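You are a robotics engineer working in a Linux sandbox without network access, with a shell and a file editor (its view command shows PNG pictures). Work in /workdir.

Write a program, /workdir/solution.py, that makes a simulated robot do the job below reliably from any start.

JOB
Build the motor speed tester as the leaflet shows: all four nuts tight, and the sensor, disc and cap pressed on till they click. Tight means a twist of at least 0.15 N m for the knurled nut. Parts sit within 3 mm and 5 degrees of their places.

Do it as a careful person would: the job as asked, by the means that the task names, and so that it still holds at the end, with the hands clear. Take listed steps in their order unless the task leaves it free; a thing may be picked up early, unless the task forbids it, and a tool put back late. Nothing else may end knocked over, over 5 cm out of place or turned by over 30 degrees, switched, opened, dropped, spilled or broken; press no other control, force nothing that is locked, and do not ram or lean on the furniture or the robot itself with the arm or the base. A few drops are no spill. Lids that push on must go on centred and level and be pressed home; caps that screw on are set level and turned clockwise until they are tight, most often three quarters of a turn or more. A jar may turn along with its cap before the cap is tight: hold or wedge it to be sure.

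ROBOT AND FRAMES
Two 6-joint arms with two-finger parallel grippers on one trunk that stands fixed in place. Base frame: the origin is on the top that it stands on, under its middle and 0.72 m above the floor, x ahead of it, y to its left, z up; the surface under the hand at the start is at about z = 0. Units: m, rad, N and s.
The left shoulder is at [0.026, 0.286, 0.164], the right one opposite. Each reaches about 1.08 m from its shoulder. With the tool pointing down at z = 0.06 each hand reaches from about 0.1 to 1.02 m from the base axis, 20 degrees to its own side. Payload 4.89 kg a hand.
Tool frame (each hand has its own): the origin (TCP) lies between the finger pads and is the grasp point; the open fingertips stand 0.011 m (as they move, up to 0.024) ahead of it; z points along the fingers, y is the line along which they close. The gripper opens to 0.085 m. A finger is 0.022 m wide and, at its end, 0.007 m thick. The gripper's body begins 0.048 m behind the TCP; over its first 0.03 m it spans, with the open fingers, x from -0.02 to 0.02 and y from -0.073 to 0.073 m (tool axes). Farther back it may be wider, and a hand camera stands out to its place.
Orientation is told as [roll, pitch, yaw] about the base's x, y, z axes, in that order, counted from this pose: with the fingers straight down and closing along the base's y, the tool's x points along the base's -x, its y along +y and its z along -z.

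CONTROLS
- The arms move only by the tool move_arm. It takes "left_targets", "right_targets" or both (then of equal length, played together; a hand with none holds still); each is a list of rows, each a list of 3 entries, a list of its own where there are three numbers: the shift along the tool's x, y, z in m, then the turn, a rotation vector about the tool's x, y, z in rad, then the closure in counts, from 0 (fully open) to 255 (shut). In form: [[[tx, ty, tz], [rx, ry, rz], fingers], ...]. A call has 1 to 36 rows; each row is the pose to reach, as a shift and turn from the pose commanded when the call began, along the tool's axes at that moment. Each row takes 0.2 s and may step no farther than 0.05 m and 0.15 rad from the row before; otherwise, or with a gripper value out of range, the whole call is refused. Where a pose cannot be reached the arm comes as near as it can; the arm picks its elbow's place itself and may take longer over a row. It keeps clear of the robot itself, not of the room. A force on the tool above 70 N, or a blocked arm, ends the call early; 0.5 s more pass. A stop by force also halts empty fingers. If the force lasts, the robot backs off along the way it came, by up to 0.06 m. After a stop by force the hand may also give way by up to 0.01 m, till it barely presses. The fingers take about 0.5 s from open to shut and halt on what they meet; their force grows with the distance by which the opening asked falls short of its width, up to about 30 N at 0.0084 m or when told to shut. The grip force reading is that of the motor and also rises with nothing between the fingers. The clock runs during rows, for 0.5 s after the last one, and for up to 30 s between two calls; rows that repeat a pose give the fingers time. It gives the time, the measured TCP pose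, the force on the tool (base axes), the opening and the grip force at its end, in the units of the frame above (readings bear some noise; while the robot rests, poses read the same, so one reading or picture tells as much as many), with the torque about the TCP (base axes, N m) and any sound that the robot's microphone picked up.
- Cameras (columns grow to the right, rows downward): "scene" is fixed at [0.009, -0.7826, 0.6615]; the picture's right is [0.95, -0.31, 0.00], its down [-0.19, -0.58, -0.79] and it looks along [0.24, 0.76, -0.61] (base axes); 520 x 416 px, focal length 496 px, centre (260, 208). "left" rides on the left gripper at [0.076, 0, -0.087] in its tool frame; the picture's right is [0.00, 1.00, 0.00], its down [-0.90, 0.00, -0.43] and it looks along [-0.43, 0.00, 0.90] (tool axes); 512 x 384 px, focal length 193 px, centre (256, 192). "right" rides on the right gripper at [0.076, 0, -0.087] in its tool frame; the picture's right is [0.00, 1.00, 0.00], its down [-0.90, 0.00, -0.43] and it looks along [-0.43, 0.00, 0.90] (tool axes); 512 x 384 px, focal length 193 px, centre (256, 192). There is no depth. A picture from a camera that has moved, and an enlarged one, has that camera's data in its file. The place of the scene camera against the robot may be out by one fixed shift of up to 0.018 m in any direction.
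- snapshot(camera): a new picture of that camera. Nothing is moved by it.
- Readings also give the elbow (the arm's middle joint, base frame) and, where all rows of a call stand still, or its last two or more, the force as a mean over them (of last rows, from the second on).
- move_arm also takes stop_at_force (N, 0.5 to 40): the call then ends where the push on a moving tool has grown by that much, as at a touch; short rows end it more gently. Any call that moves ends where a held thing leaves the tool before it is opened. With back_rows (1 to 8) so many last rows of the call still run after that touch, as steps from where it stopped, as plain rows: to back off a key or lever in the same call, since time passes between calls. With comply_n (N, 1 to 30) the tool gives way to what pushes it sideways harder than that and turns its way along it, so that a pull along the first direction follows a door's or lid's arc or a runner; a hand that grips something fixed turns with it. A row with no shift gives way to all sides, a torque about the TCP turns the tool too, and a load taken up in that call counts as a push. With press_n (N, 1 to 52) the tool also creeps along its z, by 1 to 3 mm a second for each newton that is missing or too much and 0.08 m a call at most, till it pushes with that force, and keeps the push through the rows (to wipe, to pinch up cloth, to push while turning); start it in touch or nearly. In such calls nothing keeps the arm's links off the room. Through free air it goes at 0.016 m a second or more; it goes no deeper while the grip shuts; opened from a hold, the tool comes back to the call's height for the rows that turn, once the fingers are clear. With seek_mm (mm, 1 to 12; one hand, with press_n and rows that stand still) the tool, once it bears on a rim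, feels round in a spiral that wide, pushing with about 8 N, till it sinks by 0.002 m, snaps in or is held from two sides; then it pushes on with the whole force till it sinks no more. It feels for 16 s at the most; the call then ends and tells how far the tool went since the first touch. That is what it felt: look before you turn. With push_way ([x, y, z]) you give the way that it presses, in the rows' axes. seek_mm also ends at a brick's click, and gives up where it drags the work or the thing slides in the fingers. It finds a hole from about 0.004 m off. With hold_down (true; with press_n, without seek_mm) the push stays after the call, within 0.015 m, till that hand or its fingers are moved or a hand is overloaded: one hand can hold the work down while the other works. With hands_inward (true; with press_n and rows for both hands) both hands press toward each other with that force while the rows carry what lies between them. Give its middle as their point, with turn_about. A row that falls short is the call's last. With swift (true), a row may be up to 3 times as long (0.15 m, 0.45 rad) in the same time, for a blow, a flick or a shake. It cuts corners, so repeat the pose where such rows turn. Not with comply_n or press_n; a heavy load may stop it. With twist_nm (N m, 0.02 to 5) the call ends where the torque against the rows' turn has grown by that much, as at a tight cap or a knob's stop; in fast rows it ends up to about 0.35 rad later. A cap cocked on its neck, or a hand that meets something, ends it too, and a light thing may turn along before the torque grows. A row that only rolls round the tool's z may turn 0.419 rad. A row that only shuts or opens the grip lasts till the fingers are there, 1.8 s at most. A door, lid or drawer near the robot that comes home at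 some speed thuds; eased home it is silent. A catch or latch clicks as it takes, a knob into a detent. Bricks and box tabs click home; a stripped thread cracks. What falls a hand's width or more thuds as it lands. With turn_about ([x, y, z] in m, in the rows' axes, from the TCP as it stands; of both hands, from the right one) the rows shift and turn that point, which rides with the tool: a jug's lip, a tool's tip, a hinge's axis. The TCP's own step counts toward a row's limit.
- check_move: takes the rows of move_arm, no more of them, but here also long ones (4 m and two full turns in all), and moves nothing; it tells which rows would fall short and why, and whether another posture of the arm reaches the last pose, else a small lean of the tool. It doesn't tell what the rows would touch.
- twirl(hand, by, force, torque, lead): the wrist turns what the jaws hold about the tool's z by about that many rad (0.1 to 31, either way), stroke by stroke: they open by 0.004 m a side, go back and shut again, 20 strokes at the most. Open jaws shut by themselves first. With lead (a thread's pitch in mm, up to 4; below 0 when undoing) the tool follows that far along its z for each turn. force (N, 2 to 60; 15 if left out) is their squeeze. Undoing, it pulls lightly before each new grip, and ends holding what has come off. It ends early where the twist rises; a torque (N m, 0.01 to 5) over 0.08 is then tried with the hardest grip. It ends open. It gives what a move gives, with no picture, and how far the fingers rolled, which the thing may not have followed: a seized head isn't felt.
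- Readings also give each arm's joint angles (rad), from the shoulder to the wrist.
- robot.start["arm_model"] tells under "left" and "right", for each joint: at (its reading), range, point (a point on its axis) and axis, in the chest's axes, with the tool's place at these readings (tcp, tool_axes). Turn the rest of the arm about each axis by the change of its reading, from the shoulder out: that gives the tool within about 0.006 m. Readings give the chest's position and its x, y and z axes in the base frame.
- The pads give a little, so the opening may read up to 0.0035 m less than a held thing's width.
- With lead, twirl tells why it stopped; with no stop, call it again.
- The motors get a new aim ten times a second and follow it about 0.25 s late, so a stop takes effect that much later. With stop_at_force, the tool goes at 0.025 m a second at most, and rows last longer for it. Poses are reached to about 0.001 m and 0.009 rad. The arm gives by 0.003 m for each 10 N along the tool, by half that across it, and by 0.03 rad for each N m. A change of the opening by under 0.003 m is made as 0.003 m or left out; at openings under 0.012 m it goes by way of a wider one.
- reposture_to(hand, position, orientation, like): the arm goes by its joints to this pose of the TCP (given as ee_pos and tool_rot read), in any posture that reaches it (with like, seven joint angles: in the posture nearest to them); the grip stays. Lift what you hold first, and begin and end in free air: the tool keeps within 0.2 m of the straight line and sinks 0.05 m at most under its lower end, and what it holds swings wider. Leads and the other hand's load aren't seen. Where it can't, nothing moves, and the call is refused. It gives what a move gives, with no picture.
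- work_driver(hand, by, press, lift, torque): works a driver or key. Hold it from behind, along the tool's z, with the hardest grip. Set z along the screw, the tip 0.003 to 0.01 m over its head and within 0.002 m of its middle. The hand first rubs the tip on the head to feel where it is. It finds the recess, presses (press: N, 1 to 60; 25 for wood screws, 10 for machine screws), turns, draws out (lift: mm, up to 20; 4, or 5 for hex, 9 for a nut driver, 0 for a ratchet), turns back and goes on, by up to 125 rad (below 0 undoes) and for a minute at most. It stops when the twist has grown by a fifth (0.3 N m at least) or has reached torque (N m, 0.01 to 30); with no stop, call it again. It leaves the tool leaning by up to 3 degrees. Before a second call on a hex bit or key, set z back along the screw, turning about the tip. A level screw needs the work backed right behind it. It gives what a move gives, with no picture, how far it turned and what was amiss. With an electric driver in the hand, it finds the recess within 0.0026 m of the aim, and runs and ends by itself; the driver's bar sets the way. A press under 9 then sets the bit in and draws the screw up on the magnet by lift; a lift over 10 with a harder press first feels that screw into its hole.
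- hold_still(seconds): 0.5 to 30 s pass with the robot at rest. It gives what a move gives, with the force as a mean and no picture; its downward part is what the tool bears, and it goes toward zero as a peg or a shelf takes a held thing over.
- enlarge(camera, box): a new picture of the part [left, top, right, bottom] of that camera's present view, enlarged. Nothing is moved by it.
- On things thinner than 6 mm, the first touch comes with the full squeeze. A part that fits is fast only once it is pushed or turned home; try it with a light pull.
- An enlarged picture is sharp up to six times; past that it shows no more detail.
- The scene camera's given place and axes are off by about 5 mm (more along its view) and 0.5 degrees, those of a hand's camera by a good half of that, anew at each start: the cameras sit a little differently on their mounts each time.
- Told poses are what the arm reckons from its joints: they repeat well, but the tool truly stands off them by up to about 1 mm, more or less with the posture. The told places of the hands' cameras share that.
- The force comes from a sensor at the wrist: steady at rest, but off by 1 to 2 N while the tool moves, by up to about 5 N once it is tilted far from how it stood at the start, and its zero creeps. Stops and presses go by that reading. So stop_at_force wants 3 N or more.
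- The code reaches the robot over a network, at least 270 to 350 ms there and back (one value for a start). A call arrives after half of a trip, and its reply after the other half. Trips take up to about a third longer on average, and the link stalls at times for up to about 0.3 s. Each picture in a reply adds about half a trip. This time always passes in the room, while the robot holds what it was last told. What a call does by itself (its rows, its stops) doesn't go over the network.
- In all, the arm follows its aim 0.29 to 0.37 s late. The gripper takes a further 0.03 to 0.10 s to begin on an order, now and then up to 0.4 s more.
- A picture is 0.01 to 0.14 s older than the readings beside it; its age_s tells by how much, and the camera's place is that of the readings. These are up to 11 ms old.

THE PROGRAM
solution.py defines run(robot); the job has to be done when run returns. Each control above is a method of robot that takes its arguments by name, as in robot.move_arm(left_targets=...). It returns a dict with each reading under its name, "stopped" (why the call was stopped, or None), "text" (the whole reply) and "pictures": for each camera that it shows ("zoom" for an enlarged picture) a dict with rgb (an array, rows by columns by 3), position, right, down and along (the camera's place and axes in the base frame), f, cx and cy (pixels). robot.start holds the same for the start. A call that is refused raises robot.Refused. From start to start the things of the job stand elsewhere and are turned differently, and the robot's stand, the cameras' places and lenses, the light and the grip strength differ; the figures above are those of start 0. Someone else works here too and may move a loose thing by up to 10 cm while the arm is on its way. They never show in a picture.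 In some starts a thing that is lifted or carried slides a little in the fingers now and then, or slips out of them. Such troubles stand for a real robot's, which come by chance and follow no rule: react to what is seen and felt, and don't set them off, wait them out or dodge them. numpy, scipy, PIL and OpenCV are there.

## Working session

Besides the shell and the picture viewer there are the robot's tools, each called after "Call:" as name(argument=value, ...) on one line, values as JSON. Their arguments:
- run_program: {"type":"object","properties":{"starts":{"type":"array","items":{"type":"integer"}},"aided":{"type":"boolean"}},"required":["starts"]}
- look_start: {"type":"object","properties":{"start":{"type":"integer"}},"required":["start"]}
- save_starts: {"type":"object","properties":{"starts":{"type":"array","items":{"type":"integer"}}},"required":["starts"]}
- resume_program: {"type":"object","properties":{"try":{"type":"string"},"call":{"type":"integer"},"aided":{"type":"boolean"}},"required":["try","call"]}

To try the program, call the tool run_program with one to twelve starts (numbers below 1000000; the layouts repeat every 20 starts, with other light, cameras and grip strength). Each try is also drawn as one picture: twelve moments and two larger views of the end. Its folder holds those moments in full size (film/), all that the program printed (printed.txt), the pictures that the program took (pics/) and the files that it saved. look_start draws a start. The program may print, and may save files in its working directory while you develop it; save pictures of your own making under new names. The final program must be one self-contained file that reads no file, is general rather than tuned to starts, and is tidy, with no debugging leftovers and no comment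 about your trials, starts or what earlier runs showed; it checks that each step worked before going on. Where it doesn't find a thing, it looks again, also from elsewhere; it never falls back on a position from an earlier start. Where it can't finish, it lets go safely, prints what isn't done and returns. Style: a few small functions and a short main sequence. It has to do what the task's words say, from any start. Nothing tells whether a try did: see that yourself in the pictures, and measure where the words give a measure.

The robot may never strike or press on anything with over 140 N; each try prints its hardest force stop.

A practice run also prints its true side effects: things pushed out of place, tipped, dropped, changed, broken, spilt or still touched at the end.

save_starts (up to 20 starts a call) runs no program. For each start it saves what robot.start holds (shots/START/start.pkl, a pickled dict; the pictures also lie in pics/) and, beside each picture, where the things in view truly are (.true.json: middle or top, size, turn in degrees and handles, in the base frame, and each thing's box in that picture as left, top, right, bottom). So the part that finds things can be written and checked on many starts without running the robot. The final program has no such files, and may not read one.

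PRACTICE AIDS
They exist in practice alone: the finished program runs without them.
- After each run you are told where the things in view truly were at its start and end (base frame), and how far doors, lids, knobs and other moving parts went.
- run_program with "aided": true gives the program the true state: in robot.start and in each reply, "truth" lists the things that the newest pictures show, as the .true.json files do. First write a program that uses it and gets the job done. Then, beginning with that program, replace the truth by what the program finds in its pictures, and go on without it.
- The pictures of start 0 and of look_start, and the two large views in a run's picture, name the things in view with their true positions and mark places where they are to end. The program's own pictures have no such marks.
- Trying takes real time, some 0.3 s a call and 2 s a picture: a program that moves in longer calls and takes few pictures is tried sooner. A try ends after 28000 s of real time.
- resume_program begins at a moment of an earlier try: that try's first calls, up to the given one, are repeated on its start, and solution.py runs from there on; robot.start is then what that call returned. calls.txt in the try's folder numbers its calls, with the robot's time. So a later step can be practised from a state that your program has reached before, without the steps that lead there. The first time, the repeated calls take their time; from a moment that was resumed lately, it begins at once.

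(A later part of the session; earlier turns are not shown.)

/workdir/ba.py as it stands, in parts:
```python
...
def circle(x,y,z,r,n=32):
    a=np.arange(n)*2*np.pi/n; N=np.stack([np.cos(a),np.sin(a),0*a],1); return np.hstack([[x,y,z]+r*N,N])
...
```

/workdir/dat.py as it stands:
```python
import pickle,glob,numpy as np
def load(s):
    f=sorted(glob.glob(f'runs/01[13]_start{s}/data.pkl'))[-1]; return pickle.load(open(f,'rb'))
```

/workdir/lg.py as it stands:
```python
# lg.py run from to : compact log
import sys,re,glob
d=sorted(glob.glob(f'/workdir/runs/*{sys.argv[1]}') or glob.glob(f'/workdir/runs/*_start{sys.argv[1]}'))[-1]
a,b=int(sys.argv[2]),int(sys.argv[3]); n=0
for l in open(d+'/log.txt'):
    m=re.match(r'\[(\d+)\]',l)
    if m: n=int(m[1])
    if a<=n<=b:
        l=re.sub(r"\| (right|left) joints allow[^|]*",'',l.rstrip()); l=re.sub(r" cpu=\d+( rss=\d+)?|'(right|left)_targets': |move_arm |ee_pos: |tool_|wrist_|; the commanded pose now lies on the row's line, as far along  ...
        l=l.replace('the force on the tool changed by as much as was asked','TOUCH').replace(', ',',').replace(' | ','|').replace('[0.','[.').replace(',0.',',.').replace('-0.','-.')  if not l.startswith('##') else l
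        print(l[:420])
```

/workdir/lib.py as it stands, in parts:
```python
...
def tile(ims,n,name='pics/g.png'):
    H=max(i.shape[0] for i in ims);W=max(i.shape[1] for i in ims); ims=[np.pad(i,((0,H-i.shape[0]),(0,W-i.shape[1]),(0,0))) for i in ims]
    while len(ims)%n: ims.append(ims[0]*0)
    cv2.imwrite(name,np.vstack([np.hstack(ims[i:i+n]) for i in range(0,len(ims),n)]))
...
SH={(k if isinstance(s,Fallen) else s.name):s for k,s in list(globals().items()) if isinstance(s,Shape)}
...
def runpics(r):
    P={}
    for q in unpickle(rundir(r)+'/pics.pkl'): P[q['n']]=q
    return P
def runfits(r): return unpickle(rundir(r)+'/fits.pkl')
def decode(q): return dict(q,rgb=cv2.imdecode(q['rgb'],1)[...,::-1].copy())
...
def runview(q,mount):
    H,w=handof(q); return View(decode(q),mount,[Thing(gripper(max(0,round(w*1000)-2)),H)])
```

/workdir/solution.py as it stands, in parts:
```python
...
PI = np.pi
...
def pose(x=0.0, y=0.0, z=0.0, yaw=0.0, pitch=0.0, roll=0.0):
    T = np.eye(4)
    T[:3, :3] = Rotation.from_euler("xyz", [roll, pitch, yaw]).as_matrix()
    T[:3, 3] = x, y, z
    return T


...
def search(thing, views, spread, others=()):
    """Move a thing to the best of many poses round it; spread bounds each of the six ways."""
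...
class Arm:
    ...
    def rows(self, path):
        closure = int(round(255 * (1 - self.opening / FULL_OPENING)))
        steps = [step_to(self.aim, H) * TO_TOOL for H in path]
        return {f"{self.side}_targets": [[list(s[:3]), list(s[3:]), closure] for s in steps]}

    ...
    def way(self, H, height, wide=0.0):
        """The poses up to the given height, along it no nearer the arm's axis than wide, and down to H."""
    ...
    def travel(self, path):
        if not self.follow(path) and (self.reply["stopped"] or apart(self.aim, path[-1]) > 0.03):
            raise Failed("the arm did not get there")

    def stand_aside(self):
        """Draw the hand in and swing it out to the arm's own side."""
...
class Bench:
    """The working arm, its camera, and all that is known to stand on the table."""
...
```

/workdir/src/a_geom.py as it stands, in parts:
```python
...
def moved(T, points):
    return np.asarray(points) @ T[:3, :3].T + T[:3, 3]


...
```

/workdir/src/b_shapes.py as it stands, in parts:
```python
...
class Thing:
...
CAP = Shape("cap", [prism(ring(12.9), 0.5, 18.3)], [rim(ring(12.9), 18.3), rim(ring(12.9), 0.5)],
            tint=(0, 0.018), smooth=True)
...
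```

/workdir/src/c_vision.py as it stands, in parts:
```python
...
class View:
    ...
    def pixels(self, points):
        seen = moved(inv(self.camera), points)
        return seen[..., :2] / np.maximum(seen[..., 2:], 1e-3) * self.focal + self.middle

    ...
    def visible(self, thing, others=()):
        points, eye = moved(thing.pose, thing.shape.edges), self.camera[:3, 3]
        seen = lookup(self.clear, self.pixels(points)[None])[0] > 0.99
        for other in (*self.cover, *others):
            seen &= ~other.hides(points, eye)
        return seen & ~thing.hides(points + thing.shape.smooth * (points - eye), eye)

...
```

View /workdir/runs/024_start113/film.png

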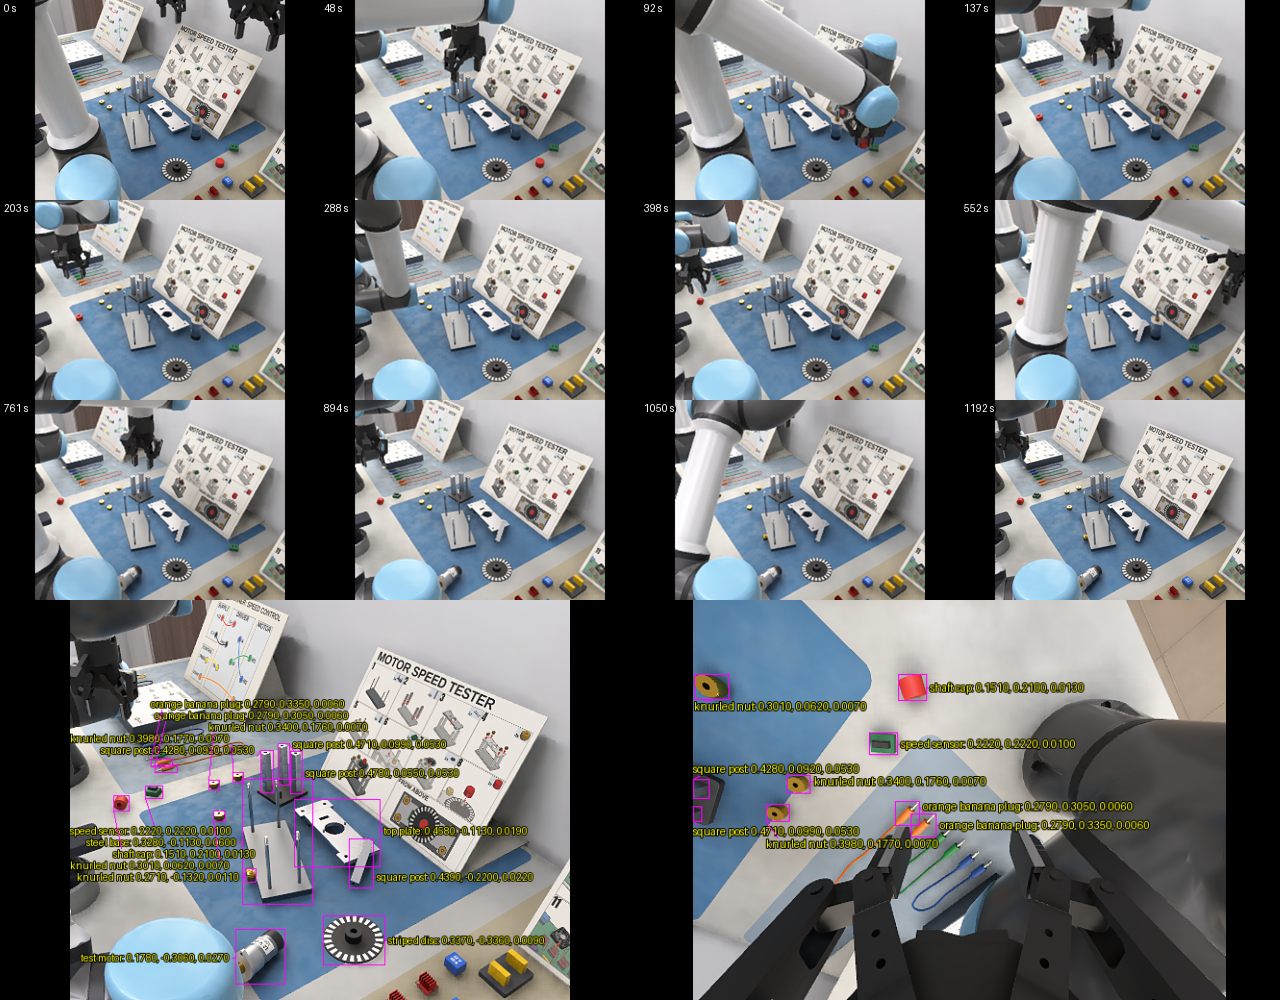

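```bash
cd /workdir && cat lib.py see.py t30.py; sed -n '459p;503p' runs/024_start113/log.txt | cut -c380-900
```

```text
import glob
for _f in sorted(glob.glob('/workdir/src/[a-y]_*.py')): exec(compile(open(_f).read(),_f,'exec'))
from dat import load
import pickle,time,sys
np.set_printoptions(precision=4,suppress=True,linewidth=170)
def hand_of(pic):
    C=np.eye(4); C[:3]=np.transpose([pic[k] for k in("right","down","along","position")])
    M=np.eye(4); a=np.arctan2(.43,.9); M[:3]=np.array([[0,1,0],[np.cos(a),0,np.sin(a)],[np.sin(a),0,-np.cos(a)],[-.076,0,.087]]).T
    return C@inv(M)
def mkview(pic,mount=None,w=85): return View(pic,np.zeros(6) if mount is None else mount,[Thing(gripper(w),hand_of(pic))])
NAMES={'steel base':BASE,'top plate':PLATE,'square post':POST,'test motor':MOTOR,'speed sensor':SENSOR,'striped disc':DISC,'shaft cap':CAP,'knurled nut':NUT}
def show(view,things,scale=1):
    im=np.uint8(view.colour[...,::-1]).copy(); im[view.clear<.5]=im[view.clear<.5]//2+np.uint8([60,0,0])
    im=cv2.resize(im,None,fx=scale,fy=scale)
    for t in things:
        vis=view.visible(t)
        for (u,v),s in zip(view.pixels(moved(t.pose,t.shape.edges)),vis):
            if s: cv2.circle(im,(int(u*scale*8-4),int(v*scale*8-4)),8,(0,0,255),-1,cv2.LINE_AA,3)
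    return im
def tile(ims,n,name='pics/g.png'):
    H=max(i.shape[0] for i in ims);W=max(i.shape[1] for i in ims); ims=[np.pad(i,((0,H-i.shape[0]),(0,W-i.shape[1]),(0,0))) for i in ims]
    while len(ims)%n: ims.append(ims[0]*0)
    cv2.imwrite(name,np.vstack([np.hstack(ims[i:i+n]) for i in range(0,len(ims),n)]))
class FakeRobot:
    def __init__(s,n): s.start=pickle.load(open(f'/workdir/shots/{n%20}/start.pkl','rb'))
def armview(pic,mount,arm,w=85):
    H=hand_of(pic); v=View(pic,mount); v.mask([Thing(gripper(w),H)]+(arm.body(H) if arm.posture(H) else [])); return v
SH={(k if isinstance(s,Fallen) else s.name):s for k,s in list(globals().items()) if isinstance(s,Shape)}
def unpickle(f):
    out=[]
    try:
        with open(f,'rb') as h:
            while True: out.append(pickle.load(h))
    except (EOFError,FileNotFoundError): return out
def rundir(r): return sorted(glob.glob(f'/workdir/runs/*{r}') or glob.glob(f'/workdir/runs/*_start{r}'))[-1]
def runpics(r):
    P={}
    for q in unpickle(rundir(r)+'/pics.pkl'): P[q['n']]=q
    return P
def runfits(r): return unpickle(rundir(r)+'/fits.pkl')
def decode(q): return dict(q,rgb=cv2.imdecode(q['rgb'],1)[...,::-1].copy())
def handof(q):
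    h=q['hand']; side=min(('left','right'),key=lambda s:np.linalg.norm(np.subtract(h[s+'_ee_pos'],q['position'])))
    return pose(*h[side+'_ee_pos'],*h[side+'_tool_rot'][::-1]),h[side+'_opening']
def runview(q,mount):
    H,w=handof(q); return View(decode(q),mount,[Thing(gripper(max(0,round(w*1000)-2)),H)])
# see.py run ncols n n n ...  (n followed by r = raw)
from lib import *
r=sys.argv[1]; P=runpics(r); F=runfits(r); ims=[]
for a in sys.argv[3:]:
    n=int(a.rstrip('r')); fs=[f for f in F if n in f['n']] if a[-1]!='r' else []
    v=runview(P[n],fs[0]['mount'] if fs else np.zeros(6)); im=decode(P[n])['rgb'][...,::-1].copy()
    for f in fs:
        t=Thing(SH[f['name']],f['pose']); vis=v.visible(t,[Thing(SH[o],p) for o,p in f['others'] if o in SH])
        for (x,y),s in zip(v.pixels(moved(t.pose,t.shape.edges)),vis):
            if s: cv2.circle(im,(int(x*8-4),int(y*8-4)),8,(0,0,255) if t.shape is not CAP else (0,255,0),-1,cv2.LINE_AA,3)
    cv2.putText(im,a,(3,14),0,.5,(0,255,255)); ims.append(im)
tile(ims,int(sys.argv[2]))
# offline: plan drags from the truth
from lib import *
from tab2 import truth
class R(FakeRobot):
    def note(s,*a): pass
def mkbench(l):
    b=Bench(R(l)); T=truth(l)
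    for t in T:
        P=pose(*t['centre'][:2],t['foot_top_z'][0],np.radians(t['yaw']))
        if t['name']=='steel base': b.tester=[Thing(BASE,P)]
        elif t['name'] in NAMES: b.loose.append(Thing(NAMES[t['name']],P))
        elif 'leaflet' in t['name']:
            P=pose(t['centre'][0]-.0965,t['centre'][1]); b.scenery+=[Thing(LEAFLET,P),Thing(WALL,P)]
    ps=[t.pose for t in b.loose if t.shape is POST]
    b.loose.insert(0,Thing(BOARD,pose(*np.mean([p[:2,3] for p in ps],0),0,yaw_of(ps[0]))))
    b.view=b.lens; return b
if __name__=='__main__':
  for l in 1,6,10,5:
    b=mkbench(l); base=b.deck(); t0=time.time()
    if l==10: b.loose=[t for t in b.loose if t.shape is not MOTOR]
    base.pose = max((base.pose, base.pose @ pose(yaw=PI)),key=lambda P: apart(P @ pose(0.08), pose(*b.arm.shoulder)))
    holds=ranked_grips(b,base); drag,w=plan_drag(b,base,holds[0]); g=drag_path(base.pose,*drag,1)[0]
    print(l,len(holds),round(stud_reach(b,base.pose),3),np.round(drag,3),[(p.shape.name,p.pose[:2,3]) for p in w],g[:2,3],np.degrees(yaw_of(g)).round(),round(time.time()-t0))
n row 12 (right hand): the arm was blocked (hand on something outside); the commanded pose is now the measured one
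d in row 8 (right hand): the arm was blocked (hand on something outside); the commanded pose is now the measured one
```

```bash
cd /workdir && python3 lg.py 024_start111 262 268 | cut -c1-250; python3 lg.py 024_start111 329 337 | cut -c1-250;  python3 lg.py 024_start113 125 140 | cut -c1-220
```

```text
[262] {3 rows last [-.016,.0566,.0] [.0,-.0,.0] 93} <inspect/go/travel>
    time: 621.6|[.3506,.1206,.1735]|rot: [.0,.003,.785]|force: [-1.0,-1.0,.1]|torque: [.18,-.14,.01]|opening: 0.0539|grip_force: 0.0 
[263] enlarge {camera: right,box: [213,87,299,160]} <inspect/spot/look>
## M inspect [263] <cap [313.7, 84.0, 0.5] yaw0.0 tilt0.0 s1.00> d [-0.2, -0.1, 0.0] [0.0, 0.0, 0.0]
[264] {16 rows last [.0232,.1077,.0774] [.61,.794,-1.207] 135} <grasp/go/travel>
    time: 627.7|[.258,.1806,.1685]|rot: [.0,.937,2.093]|force: [-.3,-1.4,1.3]|torque: [.34,.03,.15]|opening: 0.04|grip_force: 0.0|right hand out of reach,approached as far as the arm can: row 14 (row 14: the arm would meet the other arm; short by 0.0
[265] {5 rows last [-.0587,-.0,.1181] [.001,-.002,-.001] 135} <pick/grasp/straight>
    time: 629.1|[.2657,.1674,.1391]|rot: [.0,.937,2.091]|force: [-.6,-1.4,1.4]|torque: [.36,.06,.17]|opening: 0.04|grip_force: 0.0|right hand out of reach,approached as far as the arm can: row 2 (row 2: the arm would meet the other arm; short by 0.03
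[266] enlarge {camera: right,box: [213,164,298,228]} <grasp/spot/look>
## M grasp [266] <CAP_OVER [314.0, 83.7, 0.0] yaw0.0 tilt0.0 s0.97> d [0.2, -0.3, 0.0] [0.0, 0.0, 0.0]
[267] {4 rows last [-.0438,-.0001,.0987] [.003,-.002,-.002] 135} <pick/grasp/straight>
    time: 630.8|[.2656,.1674,.1392]|rot: [.0,.937,2.091]|force: [-.2,-1.7,1.5]|torque: [.39,.1,.15]|opening: 0.04|grip_force: 0.2|right hand out of reach,approached as far as the arm can: row 1 (row 1: the arm would meet the other arm; short by 0.036
[268] {5 rows last [-.0439,-.0003,.1338] [.003,-.002,-.002] 135,stop_at_force: 6} <pick/grasp/straight>
    time: 632.0|[.2656,.1674,.1392]|rot: [.0,.937,2.091]|force: [-.6,-1.7,1.4]|torque: [.38,.06,.19]|opening: 0.04|grip_force: 0.0|right hand out of reach,approached as far as the arm can: row 1 (row 1: the arm would meet the other arm; short by 0.03
## FAILED something is in the fingers way
## ERR cap something is in the fingers way
[329] enlarge {camera: right,box: [169,12,346,203]} <_rec2/recognise/look>
## RECOG 329 cap [255.0, 125.0] <CAP_DOWN [253.4, 121.7, 2.7] yaw-149.5 tilt0.0 s0.77> [(CAP_DOWN, 0.77), (CAP_DOWN, 0.76), (UP, 0.53)]
[330] {2 rows last [.0013,-.0001,-.0] [.0,.0,-.0] 153} <inspect/go/travel>
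    time: 772.1|[.2796,.168,.1728]|rot: [-.002,-.003,1.047]|force: [-.4,-.3,.1]|torque: [.07,-.03,-.01]|opening: 0.0348|grip_force: 0.0 
[331] enlarge {camera: right,box: [213,84,298,160]} <inspect/spot/look>
## M inspect [331] <CAP_DOWN [253.8, 121.9, 2.7] yaw-148.9 tilt0.0 s0.74> d [-0.5, 0.1, 0.0] [0.0, 0.0, 0.6]
[332] {25 rows last [.1519,.0545,.0742] [1.205,.31,-2.387] 135} <grasp/go/travel>
    time: 778.4|[.1642,.0702,.1706]|rot: [-.194,.862,-2.855]|force: [-1.8,-1.3,.1]|torque: [.1,-.14,.04]|opening: 0.0397|grip_force: 0.1|right hand out of reach,approached as far as the arm can: row 22 (row 22: the arm would meet the robots body; sho
[333] {5 rows last [-.0563,.0112,.1131] [.007,.057,-.166] 135} <pick/grasp/straight>
    time: 779.5|[.1642,.0702,.1705]|rot: [-.196,.86,-2.855]|force: [-2.0,-1.5,.1]|torque: [.12,-.15,.03]|opening: 0.0397|grip_force: 0.1|right hand out of reach,approached as far as the arm can: row 1 (row 1: the arm would meet the robots body; short
[334] enlarge {camera: right,box: [220,161,306,225]} <grasp/spot/look>
## M grasp [334] <CAP_DOWN [253.4, 122.3, 0.0] yaw-149.4 tilt0.0 s0.91> d [0.1, -0.6, 0.0] [0.0, 0.0, -0.5]
[335] {5 rows last [-.0556,.0104,.123] [-.002,.059,-.161] 135} <pick/grasp/straight>
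    time: 781.2|[.1642,.0702,.1705]|rot: [-.196,.86,-2.855]|force: [-1.6,-1.2,-.1]|torque: [.11,-.14,.03]|opening: 0.0397|grip_force: 0.0|right hand out of reach,approached as far as the arm can: row 1 (row 1: the arm would meet the robots body; shor
[336] {6 rows last [-.0536,.0103,.1579] [-.002,.059,-.161] 135,stop_at_force: 6} <pick/grasp/straight>
    time: 782.4|[.1651,.07,.1695]|rot: [-.196,.86,-2.855]|force: [-1.8,-2.0,.0]|torque: [.16,-.17,.09]|opening: 0.0397|grip_force: 0.1|right hand out of reach,approached as far as the arm can: row 1 (row 1: the arm would meet the robots body; short b
## FAILED something is in the fingers way
## ERR cap something is in the fingers way
[337] {30 rows last [.1731,.4613,.108] [1.131,-.419,-2.528] 135} <inspect/go/travel>
    time: 789.7|[.5379,-.2695,.1747]|rot: [-.004,-.002,-.004]|force: [-.8,.2,.2]|torque: [.0,-.08,.01]|opening: 0.0397|grip_force: 0.0 
[125] enlarge {camera: right,box: [169,18,340,202]} <_rec2/recognise/look>
## RECOG 125 cap [151.0, 210.0] <CAP_DOWN [148.0, 209.7, 0.0] yaw60.7 tilt0.0 s0.77> [(CAP_DOWN, 0.77), (UP, 0.53)]
[126] {2 rows last [-.0012,.0023,-.0] [.0,-.0,.001] 153} <inspect/go/travel>
    time: 299.1|[.1622,.2607,.1729]|rot: [-.002,.0,1.313]|force: [.3,.2,-.4]|torque: [-.03,.07,.01]|opening: 0.034|grip_force: 0.1 
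[127] enlarge {camera: right,box: [215,87,300,158]} <inspect/spot/look>
## M inspect [127] <CAP_DOWN [148.4, 210.0, 0.0] yaw60.5 tilt0.0 s0.77> d [0.5, -0.3, 0.0] [0.0, 0.0, -0.2]
[128] {4 rows last [.0504,-.0008,.0233] [.0,-.0,.254] 135} <grasp/go/travel>
    time: 301.6|[.1496,.2113,.1498]|rot: [.0,-.004,1.052]|force: [.0,.3,.0]|torque: [-.06,.02,.02]|opening: 0.0396|grip_force: 0.1 
[129] {3 rows last [-.0,.0001,.075] [.0,.001,-.0] 135} <pick/grasp/straight>
    time: 303.3|[.1493,.2112,.0751]|rot: [.0,-.004,1.052]|force: [-.5,.2,.1]|torque: [-.02,-.04,.02]|opening: 0.0396|grip_force: 0.1 
[130] enlarge {camera: right,box: [214,166,300,230]} <grasp/spot/look>
## M grasp [130] <CAP_DOWN [148.1, 210.0, 0.0] yaw60.5 tilt0.0 s0.92> d [-0.2, 0.3, 0.0] [0.0, 0.0, 0.0]
[131] {2 rows last [.0001,.0003,.0101] [-.0,.0,-.001] 135} <pick/grasp/straight>
    time: 305.4|[.1495,.2114,.0654]|rot: [.0,-.004,1.052]|force: [.1,.3,.2]|torque: [-.05,.05,.01]|opening: 0.0396|grip_force: 0.0 
[132] {2 rows last [.0,.0001,.0351] [-.0,.0,-.001] 135,stop_at_force: 6} <pick/grasp/straight>
    time: 308.0|[.1494,.2115,.0295]|rot: [.0,-.004,1.052]|force: [-.1,.5,.1]|torque: [-.09,.02,.02]|opening: 0.0396|grip_force: 0.2 
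[133] {2 rows last [-.0,-.0,-.0] [.0,.0,.0] 255} <pick/grasp/set_fingers>
    time: 309.6|[.1494,.2115,.0294]|rot: [.0,-.004,1.052]|force: [-.2,.2,-.3]|mean force: [-.15,.47,.04]|torque: [-.03,.01,.02]|opening: 0.0256|grip_force: 42.2 
[134] {2 rows last [-.0,-.0,-.025] [.0,.0,.0] 255,stop_at_force: 15} <move_aside/pick/straight>
    time: 311.9|[.1489,.2118,.0548]|rot: [.0,-.004,1.052]|force: [.0,.3,-1.2]|torque: [-.03,.03,.0]|opening: 0.0256|grip_force: 41.9 
[135] {3 rows last [.0,-.0,-.055] [.0,.0,-.0] 255} <move_aside/pick/straight>
    time: 313.6|[.149,.2119,.1095]|rot: [.002,.002,1.053]|force: [-.3,.1,-.9]|torque: [-.02,-.01,.0]|opening: 0.0256|grip_force: 41.6 
[136] {7 rows last [-.001,-.0016,.0402] [-.0,.0,.008] 255} <put_down/go/travel>
    time: 316.1|[.1508,.2117,.0699]|rot: [.002,.002,1.053]|force: [.2,.5,.4]|torque: [-.08,.06,.03]|opening: 0.0256|grip_force: 42.3 
[137] {3 rows last [-.0,-.0,.0451] [.0,-.0,.001] 255,stop_at_force: 4} <put_down/put_down/straight>
    time: 319.0|[.1508,.2121,.0294]|rot: [.002,.002,1.053]|force: [-.2,.8,.7]|torque: [-.08,-.01,.01]|opening: 0.0256|grip_force: 42.3|stopped in row 3: TOUCH
[138] {2 rows last [-.0,-.0,-.0] [.0,-.0,.0] 154} <put_down/let_go/set_fingers>
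    time: 320.7|[.1508,.2121,.0294]|rot: [.002,.002,1.053]|force: [-.2,.9,-.6]|mean force: [-.26,.52,-.48]|torque: [-.13,-.01,.01]|opening: 0.0336|grip_force: 0.0 
[139] {3 rows last [.0,-.0,-.06] [.0,-.0,.0] 154,stop_at_force: 20} <put_down/let_go/straight>
    time: 324.3|[.1509,.212,.0897]|rot: [.002,.002,1.053]|force: [-.2,.6,-.6]|torque: [-.1,.0,-.01]|opening: 0.0336|grip_force: 0.1 
## PUT <CAP_DOWN [149.7, 210.3, 0.0] yaw60.3 tilt0.0 s0.00>
[140] {5 rows last [-.0486,.0137,-.0836] [.002,-.002,-.256] 154} <inspect/go/travel>
    time: 326.4|[.1633,.2609,.1728]|rot: [.002,.003,1.307]|force: [-.2,-.3,-.3]|torque: [.02,-.02,.0]|opening: 0.0336|grip_force: 0.0 
```

```bash
cd /workdir && cat > see2.py <<'E'
# see2.py ncols run:n run:n ...
from lib import *
ims=[]; C={}
for a in sys.argv[2:]:
    r,n=a.split(':'); raw=n[-1]=='r'; n=int(n.rstrip('r'))
    if r not in C: C[r]=runpics(r),runfits(r)
    P,F=C[r]; fs=[] if raw else [f for f in F if n in f['n']]
    v=runview(P[n],fs[0]['mount'] if fs else np.zeros(6)); im=decode(P[n])['rgb'][...,::-1].copy()
    for f in fs:
        t=Thing(SH[f['name']],f['pose']); vis=v.visible(t,[Thing(SH[o],p) for o,p in f['others'] if o in SH])
        for (x,y),s in zip(v.pixels(moved(t.pose,t.shape.edges)),vis):
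            if s: cv2.circle(im,(int(x*8-4),int(y*8-4)),10,(255,0,255) if t.shape.upright is not CAP else (0,255,0),-1,cv2.LINE_AA,3)
    cv2.putText(im,a,(3,14),0,.5,(0,255,255)); ims.append(im)
tile(ims,int(sys.argv[1]))
E
grep -h "## M inspect.*\(NUT_DOWN\|MOTOR_DOWN\|CAP_DOWN\|SENSOR_OVER\)" runs/024_start{102,103,104,107,111}/log.txt | cut -c1-90 | awk 'NR%2' | head -30
```

```text
## M inspect [77] <CAP_DOWN [343.5, -23.1, 0.0] yaw-60.0 tilt0.0 s0.76> d [-2.4, -0.8, 0.0
## M inspect [109] <CAP_DOWN [357.4, -11.0, 0.0] yaw30.6 tilt0.0 s0.73> d [-2.7, 0.5, 0.0]
## M inspect [127] <CAP_DOWN [359.4, -8.2, 0.0] yaw-150.2 tilt0.0 s0.73> d [-0.0, -1.9, 0.
## M inspect [145] <CAP_DOWN [358.3, -7.0, 0.0] yaw30.1 tilt0.0 s0.77> d [-0.4, 3.6, 0.0] 
## M inspect [223] <MOTOR_DOWN [432.3, 47.5, -0.9] yaw5.7 tilt1.9 s0.73> d [-1.0, 0.3, -2.
## M inspect [355] <SENSOR_OVER [325.6, 18.5, 0.0] yaw70.1 tilt0.0 s0.89> d [-0.1, -0.4, 0
## M inspect [121] <NUT_DOWN [316.1, -383.7, 0.0] yaw-49.6 tilt0.0 s0.61> d [0.4, -0.1, 0.
## M inspect [270] <MOTOR_DOWN [179.5, -406.7, 1.3] yaw-125.5 tilt1.9 s0.59> d [-0.8, -0.7
## M inspect [320] <MOTOR_DOWN [178.9, -406.4, 3.8] yaw-125.2 tilt1.2 s0.63> d [0.2, -1.1,
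## M inspect [159] <MOTOR_DOWN [265.5, -109.1, -2.1] yaw-90.8 tilt4.5 s0.70> d [-0.2, -4.8
## M inspect [188] <MOTOR_DOWN [268.4, -109.6, -0.6] yaw-90.3 tilt1.7 s0.50> d [-0.4, 1.3,
## M inspect [196] <MOTOR_DOWN [267.7, -108.7, -2.8] yaw-89.7 tilt1.4 s0.75> d [-1.4, 1.0,
## M inspect [225] <MOTOR_DOWN [267.5, -109.8, -0.3] yaw-90.4 tilt0.8 s0.61> d [-0.7, 0.7,
## M inspect [268] <NUT_DOWN [350.8, -76.9, -6.7] yaw-79.6 tilt0.0 s0.67> d [0.2, -1.4, 0.
## M inspect [59] <SENSOR_OVER [298.1, -246.4, 0.0] yaw109.4 tilt0.0 s1.00> d [0.0, -0.2, 
## M inspect [278] <MOTOR_DOWN [489.0, -43.8, -0.4] yaw-27.5 tilt1.0 s0.58> d [-0.3, 0.4, 
## M inspect [376] <CAP_DOWN [515.6, -279.0, 0.0] yaw89.0 tilt0.0 s0.64> d [-0.2, -0.0, 0.
## M inspect [384] <CAP_DOWN [516.1, -279.0, 0.0] yaw89.2 tilt0.0 s0.71> d [0.0, -0.3, 0.0
## M inspect [331] <CAP_DOWN [253.8, 121.9, 2.7] yaw-148.9 tilt0.0 s0.74> d [-0.5, 0.1, 0.
## M inspect [373] <MOTOR_DOWN [319.3, -137.5, 1.5] yaw61.6 tilt3.9 s0.61> d [-0.9, -0.5, 
```

```bash
cd /workdir && python3 see2.py 3 024_start102:77 024_start102:223 024_start102:355 024_start103:121 024_start104:268 024_start104:196 024_start107:278 024_start114:275r 024_start113:229r
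```

```text
(no output)
```

View /workdir/pics/g.png

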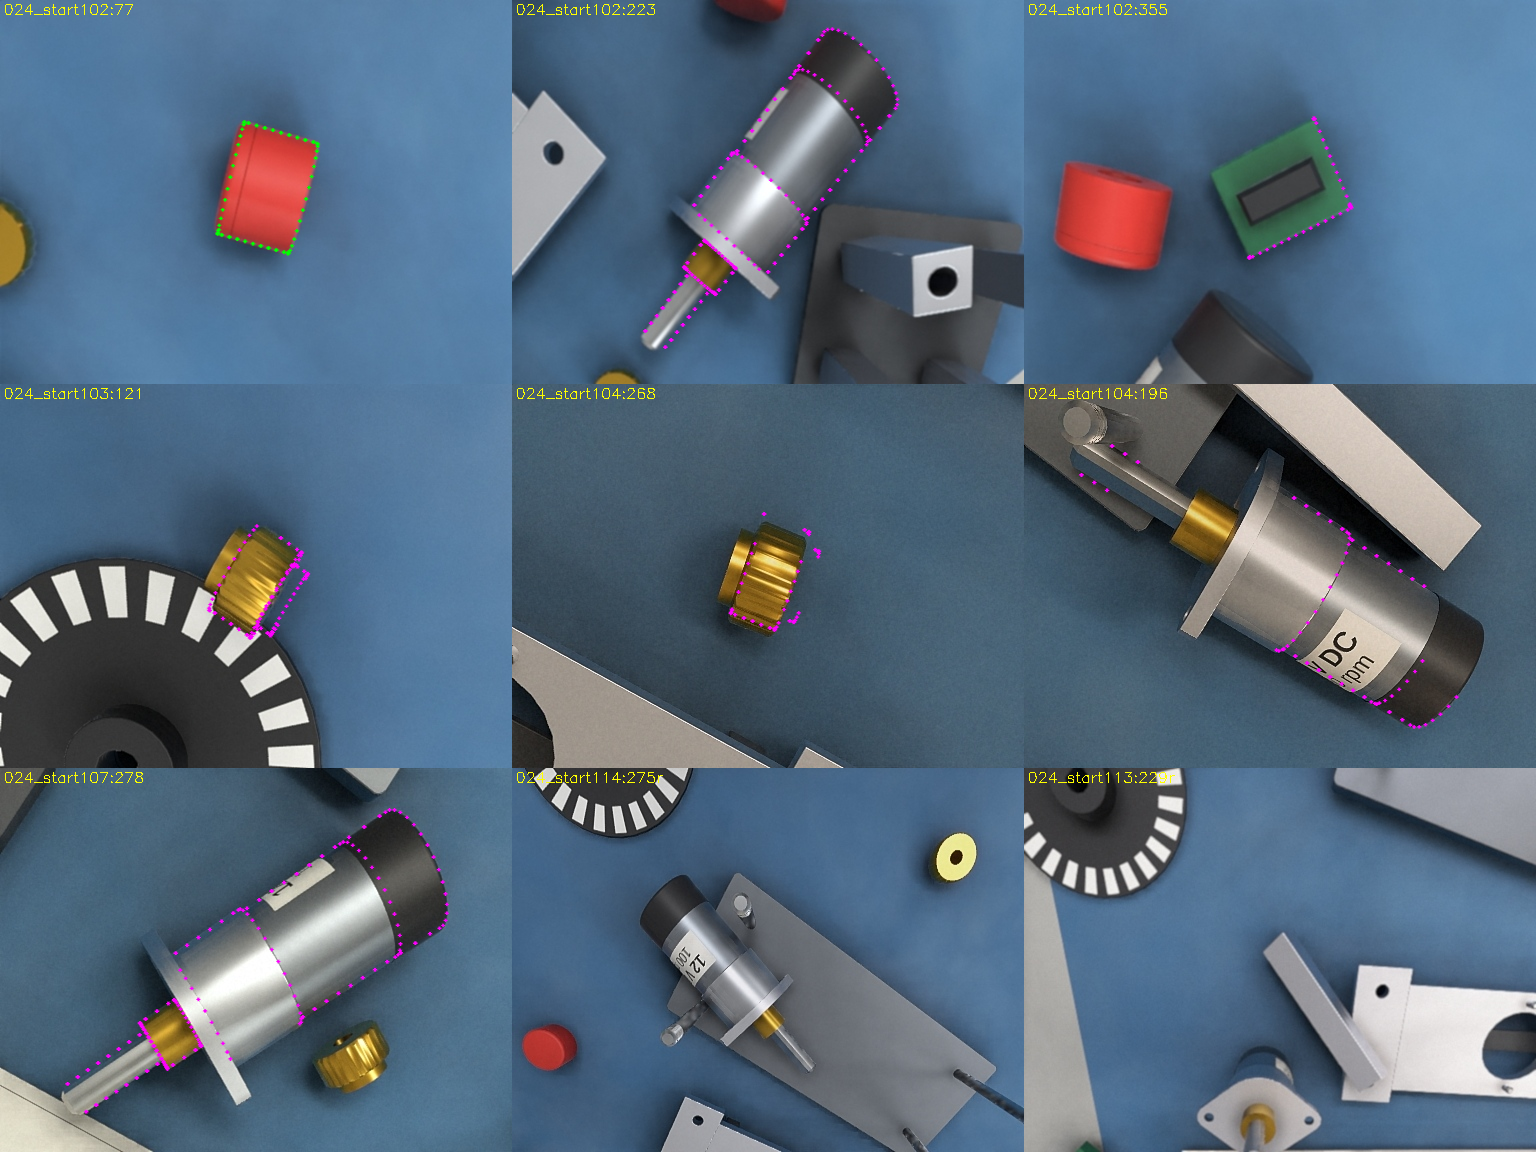

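```bash
cd /workdir && cat > x_trunk.py <<'E'
def run(robot):
    b=Bench(robot); arm=b.arm; b.idle.stand_aside(); arm.travel(sum(arm.way(pose(.35,0,.2),.3),[]))
    for lean in 0,.5,.9:
      for z in .03,.12,.25:
        out=[]
        for y in -.15,-.075,0,.075,.15:
            path=[pose(.35,y,z,PI,lean)@pose(yaw=0)]+[pose(x,y,z,PI,lean) for x in np.arange(.33,-.1,-.015)]
            # keep the wrist's roll moderate: same lean, hand turned half round
            path=[P@pose(yaw=PI) for P in path]
            t=robot.check_move(**arm.rows(path))['text']
            m=re.search(r'row (\d+): ([^;)]*)',t)
            out.append((y,round(path[int(m[1])-1][0,3],3),m[2][-12:]) if m else (y,None))
        print(lean,z,out)
    print(t)
E
cat src/*.py x_trunk.py > solution.py; grep -h "## STOCK" runs/024_start1{02,04,13}/log.txt | awk 'NR%4==1' | cut -c1-220
```

```text
## STOCK peg b(388,117)0.59 top p(470,-99)0.79 nut(208,91)0.92 nut(402,-63)0.90 nut(496,55)0.88 nut(286,251)0.88 motor(438,-333)0.67 senso(310,-229)0.57 disc(286,-355)0.38 cap(438,-401)0.84
## STOCK peg b(390,117)0.54 top p(470,-99)0.80 nut(402,-63)0.91 nut(208,91)0.90 nut(496,55)0.88 nut(286,251)0.87 motor(222,61)0.33 senso(310,-229)0.58 disc(286,-355)0.41 cap(358,-5)0.78
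## STOCK peg b(392,119)0.58 top p(468,-99)0.77 nut(208,91)0.92 nut(402,-63)0.90 nut(496,55)0.88 nut(286,251)0.85 motor(210,53)0.33 senso(308,-229)0.57 disc(286,-355)0.37 cap(358,-5)0.71
## STOCK peg b(392,119)0.64 top p(470,-99)0.80 nut(402,-63)0.90 nut(216,195)0.90 nut(286,251)0.88 nut(496,55)0.87 motor(472,-481)0.32 senso(326,17)0.35 disc(286,-355)0.40 cap(358,-5)0.72
## STOCK peg b(390,102)0.74 top p(416,-118)0.92 nut(222,18)0.92 nut(276,70)0.92 nut(230,104)0.91 nut(306,230)0.88 motor(426,-484)0.32 senso(446,-280)0.67 disc(236,-306)0.84 cap(358,-308)0.83
## STOCK peg b(454,73)0.63 top p(458,-113)0.89 nut(292,115)0.92 nut(302,61)0.89 nut(398,177)0.87 nut(342,177)0.78 motor(480,-259)0.51 senso(538,-375)0.56 disc(338,-337)0.55 cap(458,-395)0.90
## STOCK peg b(454,71)0.71 top p(458,-113)0.84 nut(292,115)0.93 nut(302,61)0.89 nut(398,177)0.89 nut(340,177)0.86 motor(478,-257)0.60 senso(538,-375)0.56 disc(338,-337)0.56 cap(152,209)0.71
## STOCK peg b(452,73)0.69 top p(458,-113)0.86 nut(292,115)0.91 nut(398,177)0.91 nut(302,61)0.88 nut(340,177)0.84 motor(468,-491)0.30 senso(538,-375)0.54 disc(338,-337)0.56 cap(152,211)0.72
## STOCK peg b(454,73)0.66 top p(458,-113)0.84 nut(292,115)0.91 nut(302,61)0.89 nut(398,177)0.87 nut(342,177)0.84 motor(466,-483)0.36 senso(222,221)0.39 disc(338,-337)0.55 cap(152,209)0.77
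```

Call:
run_program(starts=[113], aided=true)

```text
start 113: the program ran to its end; ended at 27 s after 48 calls; force stops 0; side effects: none; picture: runs/025_start113/film.png
truly, at the start (base frame, m): steel base middle [0.328, -0.113, 0.06], turned -108.0 degrees; square post middle [0.428, 0.092, 0.053], turned -82.0 degrees; square post middle [0.471, 0.099, 0.053], turned -82.0 degrees; square post middle [0.434, 0.049, 0.053], turned -82.0 degrees; square post middle [0.478, 0.055, 0.053], turned -82.0 degrees; top plate middle [0.458, -0.113, 0.02], turned -94.0 degrees; test motor middle [0.478, -0.255, 0.059], turned -2.0 degrees; speed sensor middle [0.538, -0.374, 0.01], turned -138.0 degrees; striped disc middle [0.337, -0.336, 0.009], turned 129.0 degrees; shaft cap middle [0.457, -0.394, 0.01], turned -158.0 degrees; knurled nut middle [0.398, 0.177, 0.007], turned 7.0 degrees; knurled nut middle [0.301, 0.062, 0.007], turned -118.0 degrees; knurled nut middle [0.291, 0.115, 0.007], turned 25.0 degrees; knurled nut middle [0.34, 0.176, 0.007], turned 11.0 degrees; speed tester leaflet middle [0.626, -0.1, 0.133], turned -90.0 degrees; peg board middle [0.453, 0.074, 0.013], turned -82.0 degrees
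truly, at the end (base frame, m): steel base middle [0.328, -0.113, 0.06], turned -108.0 degrees; square post middle [0.428, 0.092, 0.053], turned -82.0 degrees; square post middle [0.471, 0.099, 0.053], turned -82.0 degrees; square post middle [0.434, 0.049, 0.053], turned -82.0 degrees; square post middle [0.478, 0.055, 0.053], turned -82.0 degrees; top plate middle [0.458, -0.113, 0.02], turned -94.0 degrees; test motor middle [0.478, -0.255, 0.059], turned -2.0 degrees; speed sensor middle [0.538, -0.374, 0.01], turned -138.0 degrees; striped disc middle [0.337, -0.336, 0.009], turned 129.0 degrees; shaft cap middle [0.457, -0.394, 0.01], turned -158.0 degrees; knurled nut middle [0.398, 0.177, 0.007], turned 7.0 degrees; knurled nut middle [0.301, 0.062, 0.007], turned -118.0 degrees; knurled nut middle [0.291, 0.115, 0.007], turned 25.0 degrees; knurled nut middle [0.34, 0.176, 0.007], turned 11.0 degrees; peg board middle [0.453, 0.074, 0.013], turned -82.0 degrees; plate rest middle [0.458, -0.113, 0.006], turned -94.0 degrees
0 0.03 [(-0.15, None), (-0.075, np.float64(0.045), "robot's body"), (0, np.float64(0.09), "robot's body"), (0.075, np.float64(0.045), "robot's body"), (0.15, np.float64(0.03), "robot's body")]
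0 0.12 [(-0.15, None), (-0.075, np.float64(0.015), "robot's body"), (0, np.float64(0.075), "robot's body"), (0.075, np.float64(0.015), "robot's body"), (0.15, np.float64(-0.0), "robot's body")]
0 0.25 [(-0.15, None), (-0.075, np.float64(-0.03), "robot's body"), (0, np.float64(0.045), "robot's body"), (0.075, np.float64(-0.03), "robot's body"), (0.15, np.float64(-0.045), "robot's body")]
0.5 0.03 [(-0.15, np.float64(0.21), "robot's body"), (-0.075, np.float64(0.075), "robot's body"), (0, np.float64(0.165), "robot's body"), (0.075, np.float64(0.15), "robot's body"), (0.15, np.float64(0.15), "robot's body")]
0.5 0.12 [(-0.15, None), (-0.075, np.float64(0.045), "robot's body"), (0, np.float64(0.135), "robot's body"), (0.075, np.float64(0.12), "robot's body"), (0.15, np.float64(0.135), "robot's body")]
0.5 0.25 [(-0.15, None), (-0.075, np.float64(0.015), "robot's body"), (0, np.float64(0.09), "robot's body"), (0.075, np.float64(0.09), "robot's body"), (0.15, np.float64(0.09), "robot's body")]
0.9 0.03 [(-0.15, np.float64(0.195), "robot's body"), (-0.075, np.float64(0.105), "robot's body"), (0, np.float64(0.24), "robot's body"), (0.075, np.float64(0.255), "robot's body"), (0.15, np.float64(0.255), "robot's body")]
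0.9 0.12 [(-0.15, None), (-0.075, np.float64(0.075), "robot's body"), (0, np.float64(0.225), "robot's body"), (0.075, np.float64(0.225), "robot's body"), (0.15, np.float64(0.225), "robot's body")]
0.9 0.25 [(-0.15, None), (-0.075, np.float64(0.045), "robot's body"), (0, np.float64(0.18), "robot's body"), (0.075, np.float64(0.18), "robot's body"), (0.15, np.float64(0.18), "robot's body")]
right hand would fall short: row 12, 13, 14, 15, 16, 17, 18, 19, 20, 21, 22, 23, 24, 25, 26, 27, 28, 29, 30 (row 12: the arm would meet the robot's body; short by 0.014 m and 0.0 rad; no clear posture reaches the last pose from here; it does with the tool turned by [-0.227, 0.367, -0.297] rad about the base axes)
```

```bash
cd /workdir && cat runs/025_start113/printed.txt | cut -c1-330
```

```text
0 0.03 [(-0.15, None), (-0.075, np.float64(0.045), "robot's body"), (0, np.float64(0.09), "robot's body"), (0.075, np.float64(0.045), "robot's body"), (0.15, np.float64(0.03), "robot's body")]
0 0.12 [(-0.15, None), (-0.075, np.float64(0.015), "robot's body"), (0, np.float64(0.075), "robot's body"), (0.075, np.float64(0.015), "robot's body"), (0.15, np.float64(-0.0), "robot's body")]
0 0.25 [(-0.15, None), (-0.075, np.float64(-0.03), "robot's body"), (0, np.float64(0.045), "robot's body"), (0.075, np.float64(-0.03), "robot's body"), (0.15, np.float64(-0.045), "robot's body")]
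0.5 0.03 [(-0.15, np.float64(0.21), "robot's body"), (-0.075, np.float64(0.075), "robot's body"), (0, np.float64(0.165), "robot's body"), (0.075, np.float64(0.15), "robot's body"), (0.15, np.float64(0.15), "robot's body")]
0.5 0.12 [(-0.15, None), (-0.075, np.float64(0.045), "robot's body"), (0, np.float64(0.135), "robot's body"), (0.075, np.float64(0.12), "robot's body"), (0.15, np.float64(0.135), "robot's body")]
0.5 0.25 [(-0.15, None), (-0.075, np.float64(0.015), "robot's body"), (0, np.float64(0.09), "robot's body"), (0.075, np.float64(0.09), "robot's body"), (0.15, np.float64(0.09), "robot's body")]
0.9 0.03 [(-0.15, np.float64(0.195), "robot's body"), (-0.075, np.float64(0.105), "robot's body"), (0, np.float64(0.24), "robot's body"), (0.075, np.float64(0.255), "robot's body"), (0.15, np.float64(0.255), "robot's body")]
0.9 0.12 [(-0.15, None), (-0.075, np.float64(0.075), "robot's body"), (0, np.float64(0.225), "robot's body"), (0.075, np.float64(0.225), "robot's body"), (0.15, np.float64(0.225), "robot's body")]
0.9 0.25 [(-0.15, None), (-0.075, np.float64(0.045), "robot's body"), (0, np.float64(0.18), "robot's body"), (0.075, np.float64(0.18), "robot's body"), (0.15, np.float64(0.18), "robot's body")]
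right hand would fall short: row 12, 13, 14, 15, 16, 17, 18, 19, 20, 21, 22, 23, 24, 25, 26, 27, 28, 29, 30 (row 12: the arm would meet the robot's body; short by 0.014 m and 0.0 rad; no clear posture reaches the last pose from here; it does with the tool turned by [-0.227, 0.367, -0.297] rad about the base axes)
```

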